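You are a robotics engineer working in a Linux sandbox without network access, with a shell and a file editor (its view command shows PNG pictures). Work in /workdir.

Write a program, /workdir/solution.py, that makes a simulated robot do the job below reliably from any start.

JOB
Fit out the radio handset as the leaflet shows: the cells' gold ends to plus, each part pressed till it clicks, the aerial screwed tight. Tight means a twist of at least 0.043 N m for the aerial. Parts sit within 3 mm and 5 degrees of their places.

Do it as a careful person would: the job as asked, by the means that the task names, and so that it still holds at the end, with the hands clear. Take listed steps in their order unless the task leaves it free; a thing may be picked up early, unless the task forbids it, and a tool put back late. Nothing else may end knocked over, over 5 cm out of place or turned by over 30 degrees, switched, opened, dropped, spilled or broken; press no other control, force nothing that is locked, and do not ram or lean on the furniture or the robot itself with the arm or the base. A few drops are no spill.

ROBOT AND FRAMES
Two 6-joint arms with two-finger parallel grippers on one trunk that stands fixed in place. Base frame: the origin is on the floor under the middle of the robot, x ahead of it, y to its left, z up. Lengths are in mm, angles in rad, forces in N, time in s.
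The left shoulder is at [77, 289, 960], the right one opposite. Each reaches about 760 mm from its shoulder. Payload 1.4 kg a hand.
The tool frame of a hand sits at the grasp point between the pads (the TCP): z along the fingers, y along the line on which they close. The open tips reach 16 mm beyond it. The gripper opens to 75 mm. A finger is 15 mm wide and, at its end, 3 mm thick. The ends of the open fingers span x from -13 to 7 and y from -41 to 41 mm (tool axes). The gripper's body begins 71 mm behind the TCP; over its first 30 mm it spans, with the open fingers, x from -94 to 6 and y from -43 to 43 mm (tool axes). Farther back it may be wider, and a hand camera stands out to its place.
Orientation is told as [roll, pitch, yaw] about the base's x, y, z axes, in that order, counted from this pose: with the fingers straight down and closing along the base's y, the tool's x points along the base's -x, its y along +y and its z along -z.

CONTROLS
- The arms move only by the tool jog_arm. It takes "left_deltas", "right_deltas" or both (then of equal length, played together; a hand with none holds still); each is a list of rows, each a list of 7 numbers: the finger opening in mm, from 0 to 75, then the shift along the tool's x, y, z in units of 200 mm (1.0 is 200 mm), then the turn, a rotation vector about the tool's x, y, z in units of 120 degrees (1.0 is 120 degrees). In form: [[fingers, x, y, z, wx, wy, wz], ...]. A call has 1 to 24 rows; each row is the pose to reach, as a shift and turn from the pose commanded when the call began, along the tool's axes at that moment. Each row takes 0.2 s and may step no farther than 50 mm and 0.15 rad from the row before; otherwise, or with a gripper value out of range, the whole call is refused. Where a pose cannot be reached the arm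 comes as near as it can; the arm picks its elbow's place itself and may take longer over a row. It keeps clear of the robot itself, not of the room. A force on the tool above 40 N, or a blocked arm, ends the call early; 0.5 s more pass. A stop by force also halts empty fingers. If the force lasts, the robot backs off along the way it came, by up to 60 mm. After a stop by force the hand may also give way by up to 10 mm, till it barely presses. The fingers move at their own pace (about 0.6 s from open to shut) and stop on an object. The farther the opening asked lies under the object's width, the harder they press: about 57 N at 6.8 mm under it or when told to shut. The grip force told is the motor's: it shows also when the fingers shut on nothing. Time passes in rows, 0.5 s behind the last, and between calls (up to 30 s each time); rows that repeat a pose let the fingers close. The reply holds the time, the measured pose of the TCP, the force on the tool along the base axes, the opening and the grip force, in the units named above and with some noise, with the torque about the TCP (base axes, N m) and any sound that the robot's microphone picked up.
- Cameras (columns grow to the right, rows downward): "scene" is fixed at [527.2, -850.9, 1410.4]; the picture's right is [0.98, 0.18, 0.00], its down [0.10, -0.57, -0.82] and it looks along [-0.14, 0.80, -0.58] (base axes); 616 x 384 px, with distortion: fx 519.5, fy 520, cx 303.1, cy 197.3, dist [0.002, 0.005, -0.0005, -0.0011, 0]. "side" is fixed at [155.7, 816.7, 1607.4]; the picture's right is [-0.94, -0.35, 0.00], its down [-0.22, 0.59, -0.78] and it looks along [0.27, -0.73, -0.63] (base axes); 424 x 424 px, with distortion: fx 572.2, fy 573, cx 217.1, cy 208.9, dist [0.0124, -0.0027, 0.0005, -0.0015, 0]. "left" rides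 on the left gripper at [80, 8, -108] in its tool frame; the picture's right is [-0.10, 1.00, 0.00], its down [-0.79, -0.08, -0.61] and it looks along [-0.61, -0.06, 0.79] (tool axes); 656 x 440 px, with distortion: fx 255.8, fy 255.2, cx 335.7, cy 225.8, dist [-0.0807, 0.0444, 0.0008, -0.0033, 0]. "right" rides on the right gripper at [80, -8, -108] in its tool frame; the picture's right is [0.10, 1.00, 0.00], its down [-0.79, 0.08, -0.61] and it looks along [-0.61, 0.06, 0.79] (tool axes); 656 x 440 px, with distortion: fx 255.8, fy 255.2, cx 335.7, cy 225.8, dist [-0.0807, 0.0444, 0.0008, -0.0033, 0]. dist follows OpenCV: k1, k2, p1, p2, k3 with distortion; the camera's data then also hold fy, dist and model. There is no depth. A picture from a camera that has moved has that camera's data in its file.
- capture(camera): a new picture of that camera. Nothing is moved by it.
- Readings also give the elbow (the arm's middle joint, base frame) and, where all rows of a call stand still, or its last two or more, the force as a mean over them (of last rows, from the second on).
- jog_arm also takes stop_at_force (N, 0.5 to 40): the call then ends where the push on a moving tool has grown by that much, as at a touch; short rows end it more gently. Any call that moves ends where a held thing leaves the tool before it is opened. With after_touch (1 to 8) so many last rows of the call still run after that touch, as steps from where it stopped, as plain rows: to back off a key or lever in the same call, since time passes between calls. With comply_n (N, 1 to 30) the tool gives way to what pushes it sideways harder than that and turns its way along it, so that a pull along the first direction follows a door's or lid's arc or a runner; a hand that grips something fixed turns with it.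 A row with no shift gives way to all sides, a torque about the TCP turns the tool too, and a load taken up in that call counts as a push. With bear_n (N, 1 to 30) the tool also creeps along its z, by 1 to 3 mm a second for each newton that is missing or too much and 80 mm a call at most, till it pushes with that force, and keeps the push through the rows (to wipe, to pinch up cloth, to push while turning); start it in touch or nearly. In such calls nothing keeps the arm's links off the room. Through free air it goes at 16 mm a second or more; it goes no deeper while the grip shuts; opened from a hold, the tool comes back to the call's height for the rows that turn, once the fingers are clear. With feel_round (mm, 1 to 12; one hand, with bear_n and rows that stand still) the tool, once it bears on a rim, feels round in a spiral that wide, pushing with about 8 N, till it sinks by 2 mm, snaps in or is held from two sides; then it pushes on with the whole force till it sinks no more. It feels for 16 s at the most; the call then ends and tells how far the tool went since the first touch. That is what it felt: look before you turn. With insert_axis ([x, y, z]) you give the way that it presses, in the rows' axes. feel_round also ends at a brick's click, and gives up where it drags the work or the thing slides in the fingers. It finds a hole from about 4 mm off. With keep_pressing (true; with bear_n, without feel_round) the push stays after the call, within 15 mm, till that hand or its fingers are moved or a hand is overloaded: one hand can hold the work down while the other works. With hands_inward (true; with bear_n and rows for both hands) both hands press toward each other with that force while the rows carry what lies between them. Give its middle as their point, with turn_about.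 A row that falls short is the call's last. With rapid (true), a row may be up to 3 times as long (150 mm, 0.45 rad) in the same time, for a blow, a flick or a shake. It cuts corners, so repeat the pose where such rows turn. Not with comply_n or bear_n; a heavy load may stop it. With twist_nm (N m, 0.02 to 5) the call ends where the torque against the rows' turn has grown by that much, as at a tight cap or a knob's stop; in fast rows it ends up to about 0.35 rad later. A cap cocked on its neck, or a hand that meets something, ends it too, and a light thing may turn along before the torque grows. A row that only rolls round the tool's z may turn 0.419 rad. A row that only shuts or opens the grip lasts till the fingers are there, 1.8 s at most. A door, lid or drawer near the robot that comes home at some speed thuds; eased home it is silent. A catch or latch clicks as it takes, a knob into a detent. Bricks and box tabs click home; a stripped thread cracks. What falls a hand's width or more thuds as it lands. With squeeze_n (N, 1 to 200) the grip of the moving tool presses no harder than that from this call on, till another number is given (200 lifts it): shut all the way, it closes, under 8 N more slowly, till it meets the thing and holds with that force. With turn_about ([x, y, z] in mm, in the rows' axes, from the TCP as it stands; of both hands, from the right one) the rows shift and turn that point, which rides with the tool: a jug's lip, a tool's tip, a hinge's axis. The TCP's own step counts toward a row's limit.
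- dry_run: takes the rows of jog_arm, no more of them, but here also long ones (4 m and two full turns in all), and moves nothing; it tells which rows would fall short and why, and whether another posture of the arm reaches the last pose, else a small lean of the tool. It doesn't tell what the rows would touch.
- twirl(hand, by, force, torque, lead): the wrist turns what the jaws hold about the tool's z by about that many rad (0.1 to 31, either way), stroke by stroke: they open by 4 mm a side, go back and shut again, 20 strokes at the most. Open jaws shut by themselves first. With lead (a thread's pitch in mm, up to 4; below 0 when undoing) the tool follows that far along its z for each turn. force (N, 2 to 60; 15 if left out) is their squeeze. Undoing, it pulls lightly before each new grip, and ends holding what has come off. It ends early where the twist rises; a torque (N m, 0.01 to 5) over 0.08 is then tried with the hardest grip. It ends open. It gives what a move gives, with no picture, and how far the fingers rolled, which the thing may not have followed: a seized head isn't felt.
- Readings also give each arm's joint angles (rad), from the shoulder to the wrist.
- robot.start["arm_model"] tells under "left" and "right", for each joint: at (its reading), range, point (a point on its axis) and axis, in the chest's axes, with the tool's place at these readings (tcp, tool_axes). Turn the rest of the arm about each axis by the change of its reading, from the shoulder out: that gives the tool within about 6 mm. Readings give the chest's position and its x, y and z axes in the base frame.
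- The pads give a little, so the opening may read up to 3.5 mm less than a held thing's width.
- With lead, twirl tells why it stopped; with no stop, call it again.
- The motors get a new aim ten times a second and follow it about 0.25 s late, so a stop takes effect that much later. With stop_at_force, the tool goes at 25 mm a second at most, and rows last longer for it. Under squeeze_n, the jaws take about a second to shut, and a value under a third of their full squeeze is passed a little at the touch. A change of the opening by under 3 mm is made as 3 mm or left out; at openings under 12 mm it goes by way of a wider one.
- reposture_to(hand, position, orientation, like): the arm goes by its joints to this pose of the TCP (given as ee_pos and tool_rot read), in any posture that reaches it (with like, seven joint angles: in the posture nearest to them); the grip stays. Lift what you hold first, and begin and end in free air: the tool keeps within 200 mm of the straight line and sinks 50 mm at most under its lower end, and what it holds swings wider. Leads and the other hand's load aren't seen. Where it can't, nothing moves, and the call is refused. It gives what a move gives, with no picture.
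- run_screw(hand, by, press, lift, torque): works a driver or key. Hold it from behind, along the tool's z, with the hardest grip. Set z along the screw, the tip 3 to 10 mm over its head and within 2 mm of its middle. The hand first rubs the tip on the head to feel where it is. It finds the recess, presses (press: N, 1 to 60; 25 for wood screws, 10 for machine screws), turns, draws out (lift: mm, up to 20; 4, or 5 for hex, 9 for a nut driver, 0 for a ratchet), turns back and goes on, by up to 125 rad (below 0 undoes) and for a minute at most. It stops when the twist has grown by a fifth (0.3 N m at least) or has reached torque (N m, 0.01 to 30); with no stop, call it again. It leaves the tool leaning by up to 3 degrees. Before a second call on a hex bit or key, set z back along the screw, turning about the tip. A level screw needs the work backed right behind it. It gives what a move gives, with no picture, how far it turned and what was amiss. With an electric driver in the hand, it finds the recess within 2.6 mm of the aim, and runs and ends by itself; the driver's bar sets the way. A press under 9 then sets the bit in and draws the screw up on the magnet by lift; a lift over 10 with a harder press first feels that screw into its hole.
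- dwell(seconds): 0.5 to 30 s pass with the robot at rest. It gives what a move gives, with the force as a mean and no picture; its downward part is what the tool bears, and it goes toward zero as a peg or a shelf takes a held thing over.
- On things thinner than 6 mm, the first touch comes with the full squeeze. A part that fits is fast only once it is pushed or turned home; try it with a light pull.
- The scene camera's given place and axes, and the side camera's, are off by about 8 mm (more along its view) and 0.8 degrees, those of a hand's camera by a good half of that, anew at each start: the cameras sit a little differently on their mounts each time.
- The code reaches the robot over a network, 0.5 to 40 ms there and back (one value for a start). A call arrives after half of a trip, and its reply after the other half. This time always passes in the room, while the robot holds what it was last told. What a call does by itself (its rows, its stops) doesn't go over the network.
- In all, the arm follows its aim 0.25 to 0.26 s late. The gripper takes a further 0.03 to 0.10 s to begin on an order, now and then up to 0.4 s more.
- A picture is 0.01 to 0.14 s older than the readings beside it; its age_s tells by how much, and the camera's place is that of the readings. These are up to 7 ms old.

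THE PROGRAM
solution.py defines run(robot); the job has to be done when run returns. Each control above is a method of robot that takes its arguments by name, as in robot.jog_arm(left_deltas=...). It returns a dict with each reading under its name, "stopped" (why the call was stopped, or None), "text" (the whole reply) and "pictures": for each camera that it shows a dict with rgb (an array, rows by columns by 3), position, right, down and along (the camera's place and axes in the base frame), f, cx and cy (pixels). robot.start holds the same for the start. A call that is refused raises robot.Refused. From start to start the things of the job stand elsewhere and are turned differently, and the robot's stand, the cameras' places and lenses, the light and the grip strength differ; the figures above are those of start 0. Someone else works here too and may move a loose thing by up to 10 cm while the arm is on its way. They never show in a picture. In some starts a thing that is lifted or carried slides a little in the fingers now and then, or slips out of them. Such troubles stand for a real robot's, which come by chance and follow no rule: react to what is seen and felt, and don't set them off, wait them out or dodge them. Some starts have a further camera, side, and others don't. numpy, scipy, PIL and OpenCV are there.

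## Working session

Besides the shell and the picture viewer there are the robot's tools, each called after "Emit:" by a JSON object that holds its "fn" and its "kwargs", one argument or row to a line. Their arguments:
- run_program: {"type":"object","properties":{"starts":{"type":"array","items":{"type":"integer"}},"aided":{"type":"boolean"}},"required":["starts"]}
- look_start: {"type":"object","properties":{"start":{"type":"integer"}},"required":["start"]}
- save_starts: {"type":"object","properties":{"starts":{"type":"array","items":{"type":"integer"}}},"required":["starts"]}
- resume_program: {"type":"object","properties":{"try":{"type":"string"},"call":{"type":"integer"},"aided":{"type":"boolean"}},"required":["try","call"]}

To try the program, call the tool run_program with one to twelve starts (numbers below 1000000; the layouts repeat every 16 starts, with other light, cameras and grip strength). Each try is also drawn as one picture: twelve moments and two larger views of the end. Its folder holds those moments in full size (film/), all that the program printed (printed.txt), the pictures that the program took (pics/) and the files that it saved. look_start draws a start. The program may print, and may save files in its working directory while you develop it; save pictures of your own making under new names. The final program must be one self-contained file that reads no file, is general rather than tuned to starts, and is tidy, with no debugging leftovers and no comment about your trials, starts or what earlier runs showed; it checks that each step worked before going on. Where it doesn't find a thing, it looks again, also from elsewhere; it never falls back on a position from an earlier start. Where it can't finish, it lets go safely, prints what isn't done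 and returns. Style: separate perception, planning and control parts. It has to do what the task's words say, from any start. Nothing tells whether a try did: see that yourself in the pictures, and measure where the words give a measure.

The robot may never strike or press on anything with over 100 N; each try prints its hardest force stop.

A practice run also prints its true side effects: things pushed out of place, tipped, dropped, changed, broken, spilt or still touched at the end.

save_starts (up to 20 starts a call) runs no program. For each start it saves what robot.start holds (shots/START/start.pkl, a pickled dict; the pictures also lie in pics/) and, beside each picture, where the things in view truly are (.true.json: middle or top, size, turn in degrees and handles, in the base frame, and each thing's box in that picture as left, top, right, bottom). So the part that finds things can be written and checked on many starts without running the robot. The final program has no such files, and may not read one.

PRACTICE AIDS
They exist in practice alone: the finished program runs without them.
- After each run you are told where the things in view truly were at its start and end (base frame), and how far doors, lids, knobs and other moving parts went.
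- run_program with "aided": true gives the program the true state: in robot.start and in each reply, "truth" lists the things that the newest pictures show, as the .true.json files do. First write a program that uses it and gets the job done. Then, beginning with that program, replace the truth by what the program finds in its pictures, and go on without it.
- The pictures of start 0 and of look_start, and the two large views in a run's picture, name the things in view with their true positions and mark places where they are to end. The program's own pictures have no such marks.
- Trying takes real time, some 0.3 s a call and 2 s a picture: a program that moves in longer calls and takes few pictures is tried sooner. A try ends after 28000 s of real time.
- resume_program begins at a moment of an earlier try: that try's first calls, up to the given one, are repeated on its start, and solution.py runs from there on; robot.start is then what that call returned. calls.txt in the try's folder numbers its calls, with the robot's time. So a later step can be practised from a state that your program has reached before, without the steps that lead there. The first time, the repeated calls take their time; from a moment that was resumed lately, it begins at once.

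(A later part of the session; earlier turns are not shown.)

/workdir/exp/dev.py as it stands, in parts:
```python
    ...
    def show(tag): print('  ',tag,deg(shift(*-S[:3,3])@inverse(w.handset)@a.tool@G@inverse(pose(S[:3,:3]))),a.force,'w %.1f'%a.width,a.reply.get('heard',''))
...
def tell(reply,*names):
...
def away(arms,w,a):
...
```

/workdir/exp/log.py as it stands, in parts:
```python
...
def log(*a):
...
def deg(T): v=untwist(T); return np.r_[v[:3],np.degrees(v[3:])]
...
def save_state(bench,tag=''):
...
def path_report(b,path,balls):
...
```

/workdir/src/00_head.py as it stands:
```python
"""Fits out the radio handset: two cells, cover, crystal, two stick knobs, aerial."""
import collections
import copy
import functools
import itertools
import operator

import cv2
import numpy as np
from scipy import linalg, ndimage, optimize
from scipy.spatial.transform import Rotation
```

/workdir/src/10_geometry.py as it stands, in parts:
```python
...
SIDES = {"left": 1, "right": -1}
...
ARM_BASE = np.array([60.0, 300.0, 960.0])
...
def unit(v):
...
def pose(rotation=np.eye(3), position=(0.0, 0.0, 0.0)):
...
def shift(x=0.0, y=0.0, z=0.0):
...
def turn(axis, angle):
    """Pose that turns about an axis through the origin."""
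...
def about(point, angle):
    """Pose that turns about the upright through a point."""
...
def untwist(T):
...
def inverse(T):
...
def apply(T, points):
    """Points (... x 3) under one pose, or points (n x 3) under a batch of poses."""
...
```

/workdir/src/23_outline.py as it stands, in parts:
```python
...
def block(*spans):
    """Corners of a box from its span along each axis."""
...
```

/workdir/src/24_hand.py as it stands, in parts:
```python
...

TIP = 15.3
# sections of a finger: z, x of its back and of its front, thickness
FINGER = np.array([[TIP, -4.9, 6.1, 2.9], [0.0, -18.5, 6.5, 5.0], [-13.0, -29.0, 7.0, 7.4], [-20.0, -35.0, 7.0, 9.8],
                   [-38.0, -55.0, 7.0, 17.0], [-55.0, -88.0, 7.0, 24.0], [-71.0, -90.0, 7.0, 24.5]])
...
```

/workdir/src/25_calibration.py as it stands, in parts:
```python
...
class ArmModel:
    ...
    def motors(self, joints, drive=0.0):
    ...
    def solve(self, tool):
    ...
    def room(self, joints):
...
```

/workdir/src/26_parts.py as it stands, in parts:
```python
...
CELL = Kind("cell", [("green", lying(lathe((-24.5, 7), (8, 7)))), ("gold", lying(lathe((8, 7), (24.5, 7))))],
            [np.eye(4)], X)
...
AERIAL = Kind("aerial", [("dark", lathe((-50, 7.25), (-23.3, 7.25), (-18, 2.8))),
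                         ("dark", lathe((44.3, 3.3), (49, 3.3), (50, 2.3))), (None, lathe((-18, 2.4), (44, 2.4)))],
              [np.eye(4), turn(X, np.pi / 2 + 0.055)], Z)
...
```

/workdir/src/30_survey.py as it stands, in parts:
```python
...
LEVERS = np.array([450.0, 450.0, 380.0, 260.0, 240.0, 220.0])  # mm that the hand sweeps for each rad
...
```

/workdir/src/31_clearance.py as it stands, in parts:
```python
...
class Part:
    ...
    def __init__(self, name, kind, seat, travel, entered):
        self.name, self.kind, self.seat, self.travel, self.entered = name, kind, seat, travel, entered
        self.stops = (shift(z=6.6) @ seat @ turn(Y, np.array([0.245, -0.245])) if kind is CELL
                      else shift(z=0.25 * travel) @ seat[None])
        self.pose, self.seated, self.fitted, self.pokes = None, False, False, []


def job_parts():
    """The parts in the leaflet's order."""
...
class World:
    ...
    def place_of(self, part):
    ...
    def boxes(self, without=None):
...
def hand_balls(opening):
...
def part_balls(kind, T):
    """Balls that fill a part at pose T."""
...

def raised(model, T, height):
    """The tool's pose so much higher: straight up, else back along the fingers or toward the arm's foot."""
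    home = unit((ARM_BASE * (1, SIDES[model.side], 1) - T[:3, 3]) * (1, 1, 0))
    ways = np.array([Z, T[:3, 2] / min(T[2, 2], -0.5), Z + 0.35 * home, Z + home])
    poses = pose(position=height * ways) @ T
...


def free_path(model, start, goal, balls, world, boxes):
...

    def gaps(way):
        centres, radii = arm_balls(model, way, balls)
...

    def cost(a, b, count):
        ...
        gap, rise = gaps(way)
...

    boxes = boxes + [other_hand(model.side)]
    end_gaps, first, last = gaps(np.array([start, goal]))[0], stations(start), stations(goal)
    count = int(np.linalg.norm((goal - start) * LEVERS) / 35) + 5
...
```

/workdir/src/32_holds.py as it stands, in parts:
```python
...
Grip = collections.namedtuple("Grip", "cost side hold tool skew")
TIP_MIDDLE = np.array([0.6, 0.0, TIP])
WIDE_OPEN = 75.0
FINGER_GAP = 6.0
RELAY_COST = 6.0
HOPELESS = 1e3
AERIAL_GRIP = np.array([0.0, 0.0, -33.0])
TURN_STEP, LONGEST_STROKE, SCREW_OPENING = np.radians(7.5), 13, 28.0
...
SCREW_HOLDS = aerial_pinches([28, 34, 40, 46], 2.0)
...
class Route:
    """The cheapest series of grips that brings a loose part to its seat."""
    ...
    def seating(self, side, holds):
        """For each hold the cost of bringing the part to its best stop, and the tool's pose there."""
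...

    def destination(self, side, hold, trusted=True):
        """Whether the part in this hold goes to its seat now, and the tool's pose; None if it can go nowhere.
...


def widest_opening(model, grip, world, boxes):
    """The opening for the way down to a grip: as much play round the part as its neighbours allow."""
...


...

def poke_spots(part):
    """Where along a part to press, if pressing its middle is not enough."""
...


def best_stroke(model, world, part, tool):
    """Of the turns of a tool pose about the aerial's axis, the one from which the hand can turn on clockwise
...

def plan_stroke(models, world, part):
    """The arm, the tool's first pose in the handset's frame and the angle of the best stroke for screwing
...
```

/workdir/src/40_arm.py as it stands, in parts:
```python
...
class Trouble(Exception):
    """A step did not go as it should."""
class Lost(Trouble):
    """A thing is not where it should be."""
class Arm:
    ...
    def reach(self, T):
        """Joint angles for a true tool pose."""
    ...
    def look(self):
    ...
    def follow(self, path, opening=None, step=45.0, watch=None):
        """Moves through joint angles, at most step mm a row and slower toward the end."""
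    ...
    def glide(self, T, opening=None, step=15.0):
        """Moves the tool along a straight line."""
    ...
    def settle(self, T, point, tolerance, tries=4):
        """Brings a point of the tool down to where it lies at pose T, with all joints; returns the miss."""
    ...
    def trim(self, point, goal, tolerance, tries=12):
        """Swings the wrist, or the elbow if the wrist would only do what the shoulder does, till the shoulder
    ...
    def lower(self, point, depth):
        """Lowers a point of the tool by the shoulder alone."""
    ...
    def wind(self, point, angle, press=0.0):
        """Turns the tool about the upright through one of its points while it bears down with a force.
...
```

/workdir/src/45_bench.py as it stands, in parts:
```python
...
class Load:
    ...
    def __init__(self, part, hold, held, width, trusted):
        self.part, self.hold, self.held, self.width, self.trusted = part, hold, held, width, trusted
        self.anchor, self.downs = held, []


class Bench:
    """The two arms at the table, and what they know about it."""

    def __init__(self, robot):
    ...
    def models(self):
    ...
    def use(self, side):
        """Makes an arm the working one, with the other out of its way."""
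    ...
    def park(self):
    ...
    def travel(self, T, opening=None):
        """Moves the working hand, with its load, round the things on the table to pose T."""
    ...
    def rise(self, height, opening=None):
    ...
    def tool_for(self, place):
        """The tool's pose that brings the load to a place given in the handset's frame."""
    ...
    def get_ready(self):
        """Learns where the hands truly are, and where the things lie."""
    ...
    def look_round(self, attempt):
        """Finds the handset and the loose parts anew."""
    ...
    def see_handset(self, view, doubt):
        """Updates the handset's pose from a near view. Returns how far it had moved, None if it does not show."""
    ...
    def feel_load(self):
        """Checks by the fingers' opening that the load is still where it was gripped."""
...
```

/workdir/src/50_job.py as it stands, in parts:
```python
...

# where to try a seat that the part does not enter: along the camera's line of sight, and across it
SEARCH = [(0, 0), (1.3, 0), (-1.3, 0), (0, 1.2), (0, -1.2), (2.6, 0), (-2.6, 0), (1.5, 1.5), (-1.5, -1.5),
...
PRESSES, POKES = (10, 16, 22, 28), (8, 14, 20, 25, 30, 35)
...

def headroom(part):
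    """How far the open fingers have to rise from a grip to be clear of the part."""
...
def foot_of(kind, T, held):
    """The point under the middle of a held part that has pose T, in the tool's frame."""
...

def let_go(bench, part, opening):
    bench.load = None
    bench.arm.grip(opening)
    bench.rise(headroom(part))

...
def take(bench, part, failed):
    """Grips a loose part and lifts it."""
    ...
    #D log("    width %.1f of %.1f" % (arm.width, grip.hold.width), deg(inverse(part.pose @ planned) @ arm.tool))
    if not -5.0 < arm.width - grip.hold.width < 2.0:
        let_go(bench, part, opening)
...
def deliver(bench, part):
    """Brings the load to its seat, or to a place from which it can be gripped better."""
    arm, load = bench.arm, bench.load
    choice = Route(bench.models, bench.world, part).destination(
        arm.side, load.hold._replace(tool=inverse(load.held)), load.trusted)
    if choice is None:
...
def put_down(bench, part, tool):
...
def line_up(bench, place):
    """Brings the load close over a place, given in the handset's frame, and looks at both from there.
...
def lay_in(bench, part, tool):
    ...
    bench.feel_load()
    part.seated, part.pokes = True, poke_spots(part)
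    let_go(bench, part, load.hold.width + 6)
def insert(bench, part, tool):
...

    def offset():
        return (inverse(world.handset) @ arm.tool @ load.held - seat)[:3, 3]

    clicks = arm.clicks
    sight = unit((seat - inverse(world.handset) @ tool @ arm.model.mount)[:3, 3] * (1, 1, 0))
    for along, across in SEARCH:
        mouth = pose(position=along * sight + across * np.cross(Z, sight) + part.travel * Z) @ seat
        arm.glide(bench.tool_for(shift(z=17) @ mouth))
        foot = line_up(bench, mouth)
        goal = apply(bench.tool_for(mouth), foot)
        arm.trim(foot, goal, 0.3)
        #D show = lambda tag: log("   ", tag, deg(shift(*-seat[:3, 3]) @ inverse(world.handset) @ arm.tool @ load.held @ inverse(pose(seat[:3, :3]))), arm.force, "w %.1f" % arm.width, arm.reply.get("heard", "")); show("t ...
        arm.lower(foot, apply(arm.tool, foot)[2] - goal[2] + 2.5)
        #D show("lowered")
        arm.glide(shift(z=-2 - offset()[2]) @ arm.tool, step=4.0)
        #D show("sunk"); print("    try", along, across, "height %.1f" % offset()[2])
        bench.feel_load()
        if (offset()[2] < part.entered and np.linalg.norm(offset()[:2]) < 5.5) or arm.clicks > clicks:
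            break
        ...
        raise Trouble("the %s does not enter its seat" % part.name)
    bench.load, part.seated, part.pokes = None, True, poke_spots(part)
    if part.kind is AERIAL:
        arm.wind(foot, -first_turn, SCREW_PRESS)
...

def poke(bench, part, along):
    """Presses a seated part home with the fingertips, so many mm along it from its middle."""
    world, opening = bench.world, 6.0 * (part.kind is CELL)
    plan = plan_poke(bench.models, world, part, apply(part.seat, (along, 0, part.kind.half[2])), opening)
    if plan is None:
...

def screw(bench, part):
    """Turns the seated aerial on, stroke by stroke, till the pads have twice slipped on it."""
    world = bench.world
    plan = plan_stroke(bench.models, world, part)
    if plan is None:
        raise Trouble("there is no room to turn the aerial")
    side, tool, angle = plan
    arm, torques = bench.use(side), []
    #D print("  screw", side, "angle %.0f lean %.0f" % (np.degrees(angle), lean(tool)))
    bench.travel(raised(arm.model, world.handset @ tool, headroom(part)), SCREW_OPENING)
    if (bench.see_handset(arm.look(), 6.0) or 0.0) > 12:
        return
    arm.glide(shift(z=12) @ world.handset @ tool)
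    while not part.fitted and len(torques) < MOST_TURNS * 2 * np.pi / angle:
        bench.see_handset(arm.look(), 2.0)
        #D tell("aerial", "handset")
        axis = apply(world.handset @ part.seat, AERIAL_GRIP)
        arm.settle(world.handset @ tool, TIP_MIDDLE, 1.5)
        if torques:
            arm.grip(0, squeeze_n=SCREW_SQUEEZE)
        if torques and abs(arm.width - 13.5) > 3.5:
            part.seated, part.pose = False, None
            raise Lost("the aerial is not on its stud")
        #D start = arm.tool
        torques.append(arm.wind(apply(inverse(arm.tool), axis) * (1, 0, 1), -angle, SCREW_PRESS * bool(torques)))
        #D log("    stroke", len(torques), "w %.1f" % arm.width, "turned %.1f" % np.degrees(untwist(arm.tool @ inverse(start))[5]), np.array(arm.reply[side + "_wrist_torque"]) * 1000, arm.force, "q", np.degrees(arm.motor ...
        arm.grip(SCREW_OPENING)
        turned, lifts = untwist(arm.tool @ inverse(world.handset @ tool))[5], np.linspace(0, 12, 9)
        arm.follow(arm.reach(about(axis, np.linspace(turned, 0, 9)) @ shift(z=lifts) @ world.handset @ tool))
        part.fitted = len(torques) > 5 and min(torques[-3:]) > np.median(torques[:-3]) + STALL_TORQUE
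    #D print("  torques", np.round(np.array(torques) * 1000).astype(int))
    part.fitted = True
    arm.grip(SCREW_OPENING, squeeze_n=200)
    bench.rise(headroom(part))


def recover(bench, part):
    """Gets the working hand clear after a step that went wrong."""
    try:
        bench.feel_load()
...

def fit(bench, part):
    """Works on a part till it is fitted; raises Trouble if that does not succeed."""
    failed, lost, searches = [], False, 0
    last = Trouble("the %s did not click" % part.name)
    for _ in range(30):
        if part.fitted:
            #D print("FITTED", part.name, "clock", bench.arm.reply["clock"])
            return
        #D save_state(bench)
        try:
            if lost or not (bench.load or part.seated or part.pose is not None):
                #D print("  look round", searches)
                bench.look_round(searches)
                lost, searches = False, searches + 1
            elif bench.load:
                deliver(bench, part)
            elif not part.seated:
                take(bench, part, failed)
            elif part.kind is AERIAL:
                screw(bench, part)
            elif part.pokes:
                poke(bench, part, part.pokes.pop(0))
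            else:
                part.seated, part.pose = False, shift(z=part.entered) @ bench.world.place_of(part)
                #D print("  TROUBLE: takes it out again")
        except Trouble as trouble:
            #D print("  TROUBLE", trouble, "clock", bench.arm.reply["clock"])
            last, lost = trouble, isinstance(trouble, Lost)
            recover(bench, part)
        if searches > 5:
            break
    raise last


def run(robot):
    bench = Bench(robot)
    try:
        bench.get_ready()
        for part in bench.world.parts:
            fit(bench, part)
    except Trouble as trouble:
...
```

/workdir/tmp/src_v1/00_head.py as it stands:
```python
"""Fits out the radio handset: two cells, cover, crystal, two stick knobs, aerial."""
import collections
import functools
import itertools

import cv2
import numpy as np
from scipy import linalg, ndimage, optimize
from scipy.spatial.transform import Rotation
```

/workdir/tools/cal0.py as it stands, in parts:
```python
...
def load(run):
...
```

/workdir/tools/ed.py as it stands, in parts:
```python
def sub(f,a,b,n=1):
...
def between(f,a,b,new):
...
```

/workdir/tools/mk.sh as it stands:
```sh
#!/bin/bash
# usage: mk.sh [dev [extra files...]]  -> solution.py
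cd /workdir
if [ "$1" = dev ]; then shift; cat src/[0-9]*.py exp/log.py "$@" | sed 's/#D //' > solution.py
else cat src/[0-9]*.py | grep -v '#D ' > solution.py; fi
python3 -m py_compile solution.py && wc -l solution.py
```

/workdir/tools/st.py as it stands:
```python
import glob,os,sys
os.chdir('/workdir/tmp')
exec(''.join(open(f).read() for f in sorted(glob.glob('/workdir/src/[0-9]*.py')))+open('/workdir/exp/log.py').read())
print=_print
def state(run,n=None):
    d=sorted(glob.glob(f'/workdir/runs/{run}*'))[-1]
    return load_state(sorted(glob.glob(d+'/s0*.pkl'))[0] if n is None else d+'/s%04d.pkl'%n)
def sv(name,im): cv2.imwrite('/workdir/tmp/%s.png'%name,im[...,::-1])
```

View /workdir/runs/038_start7/film.png

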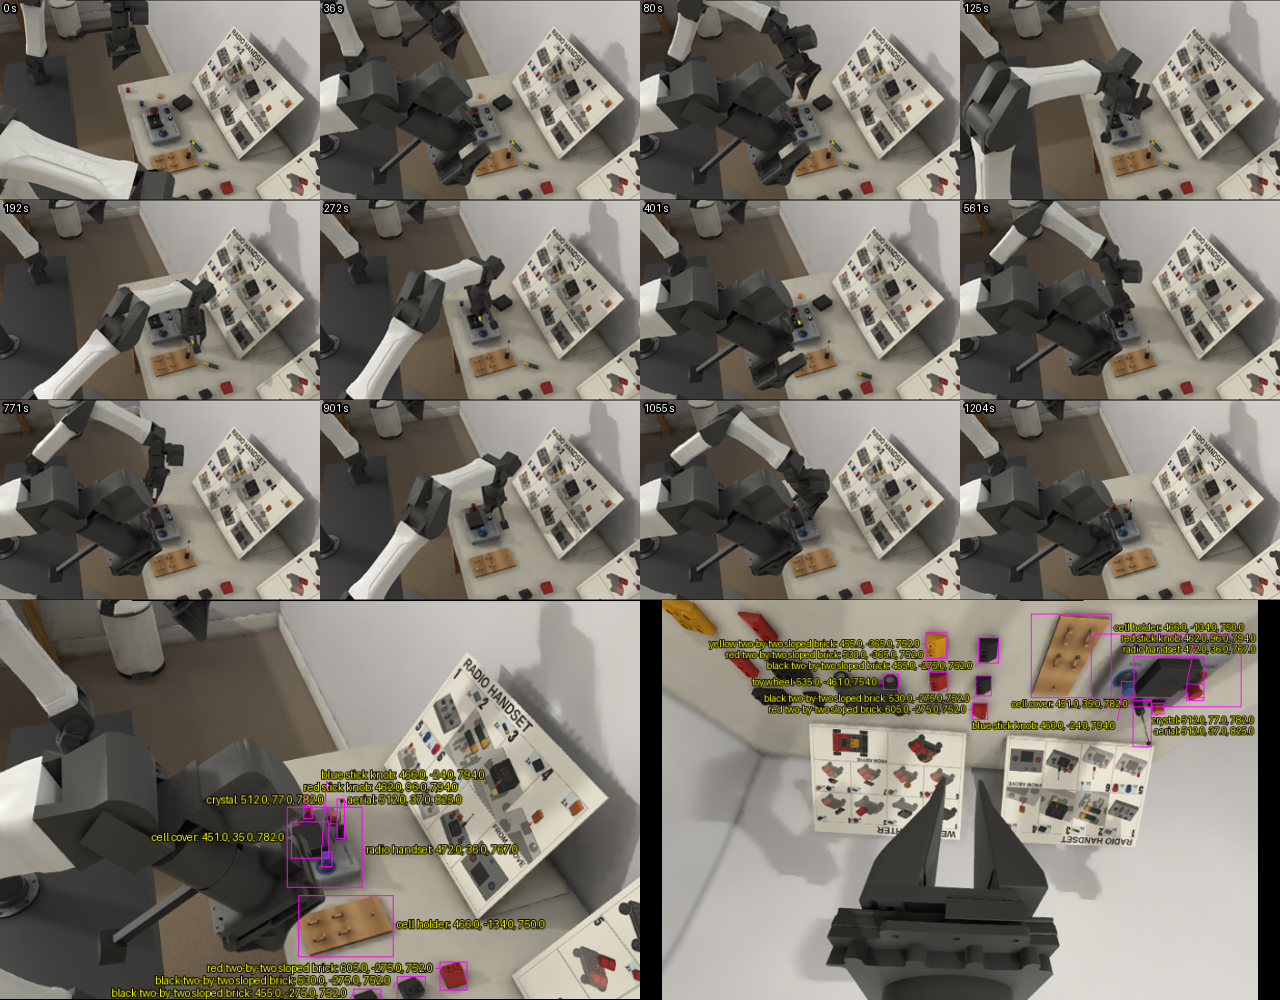

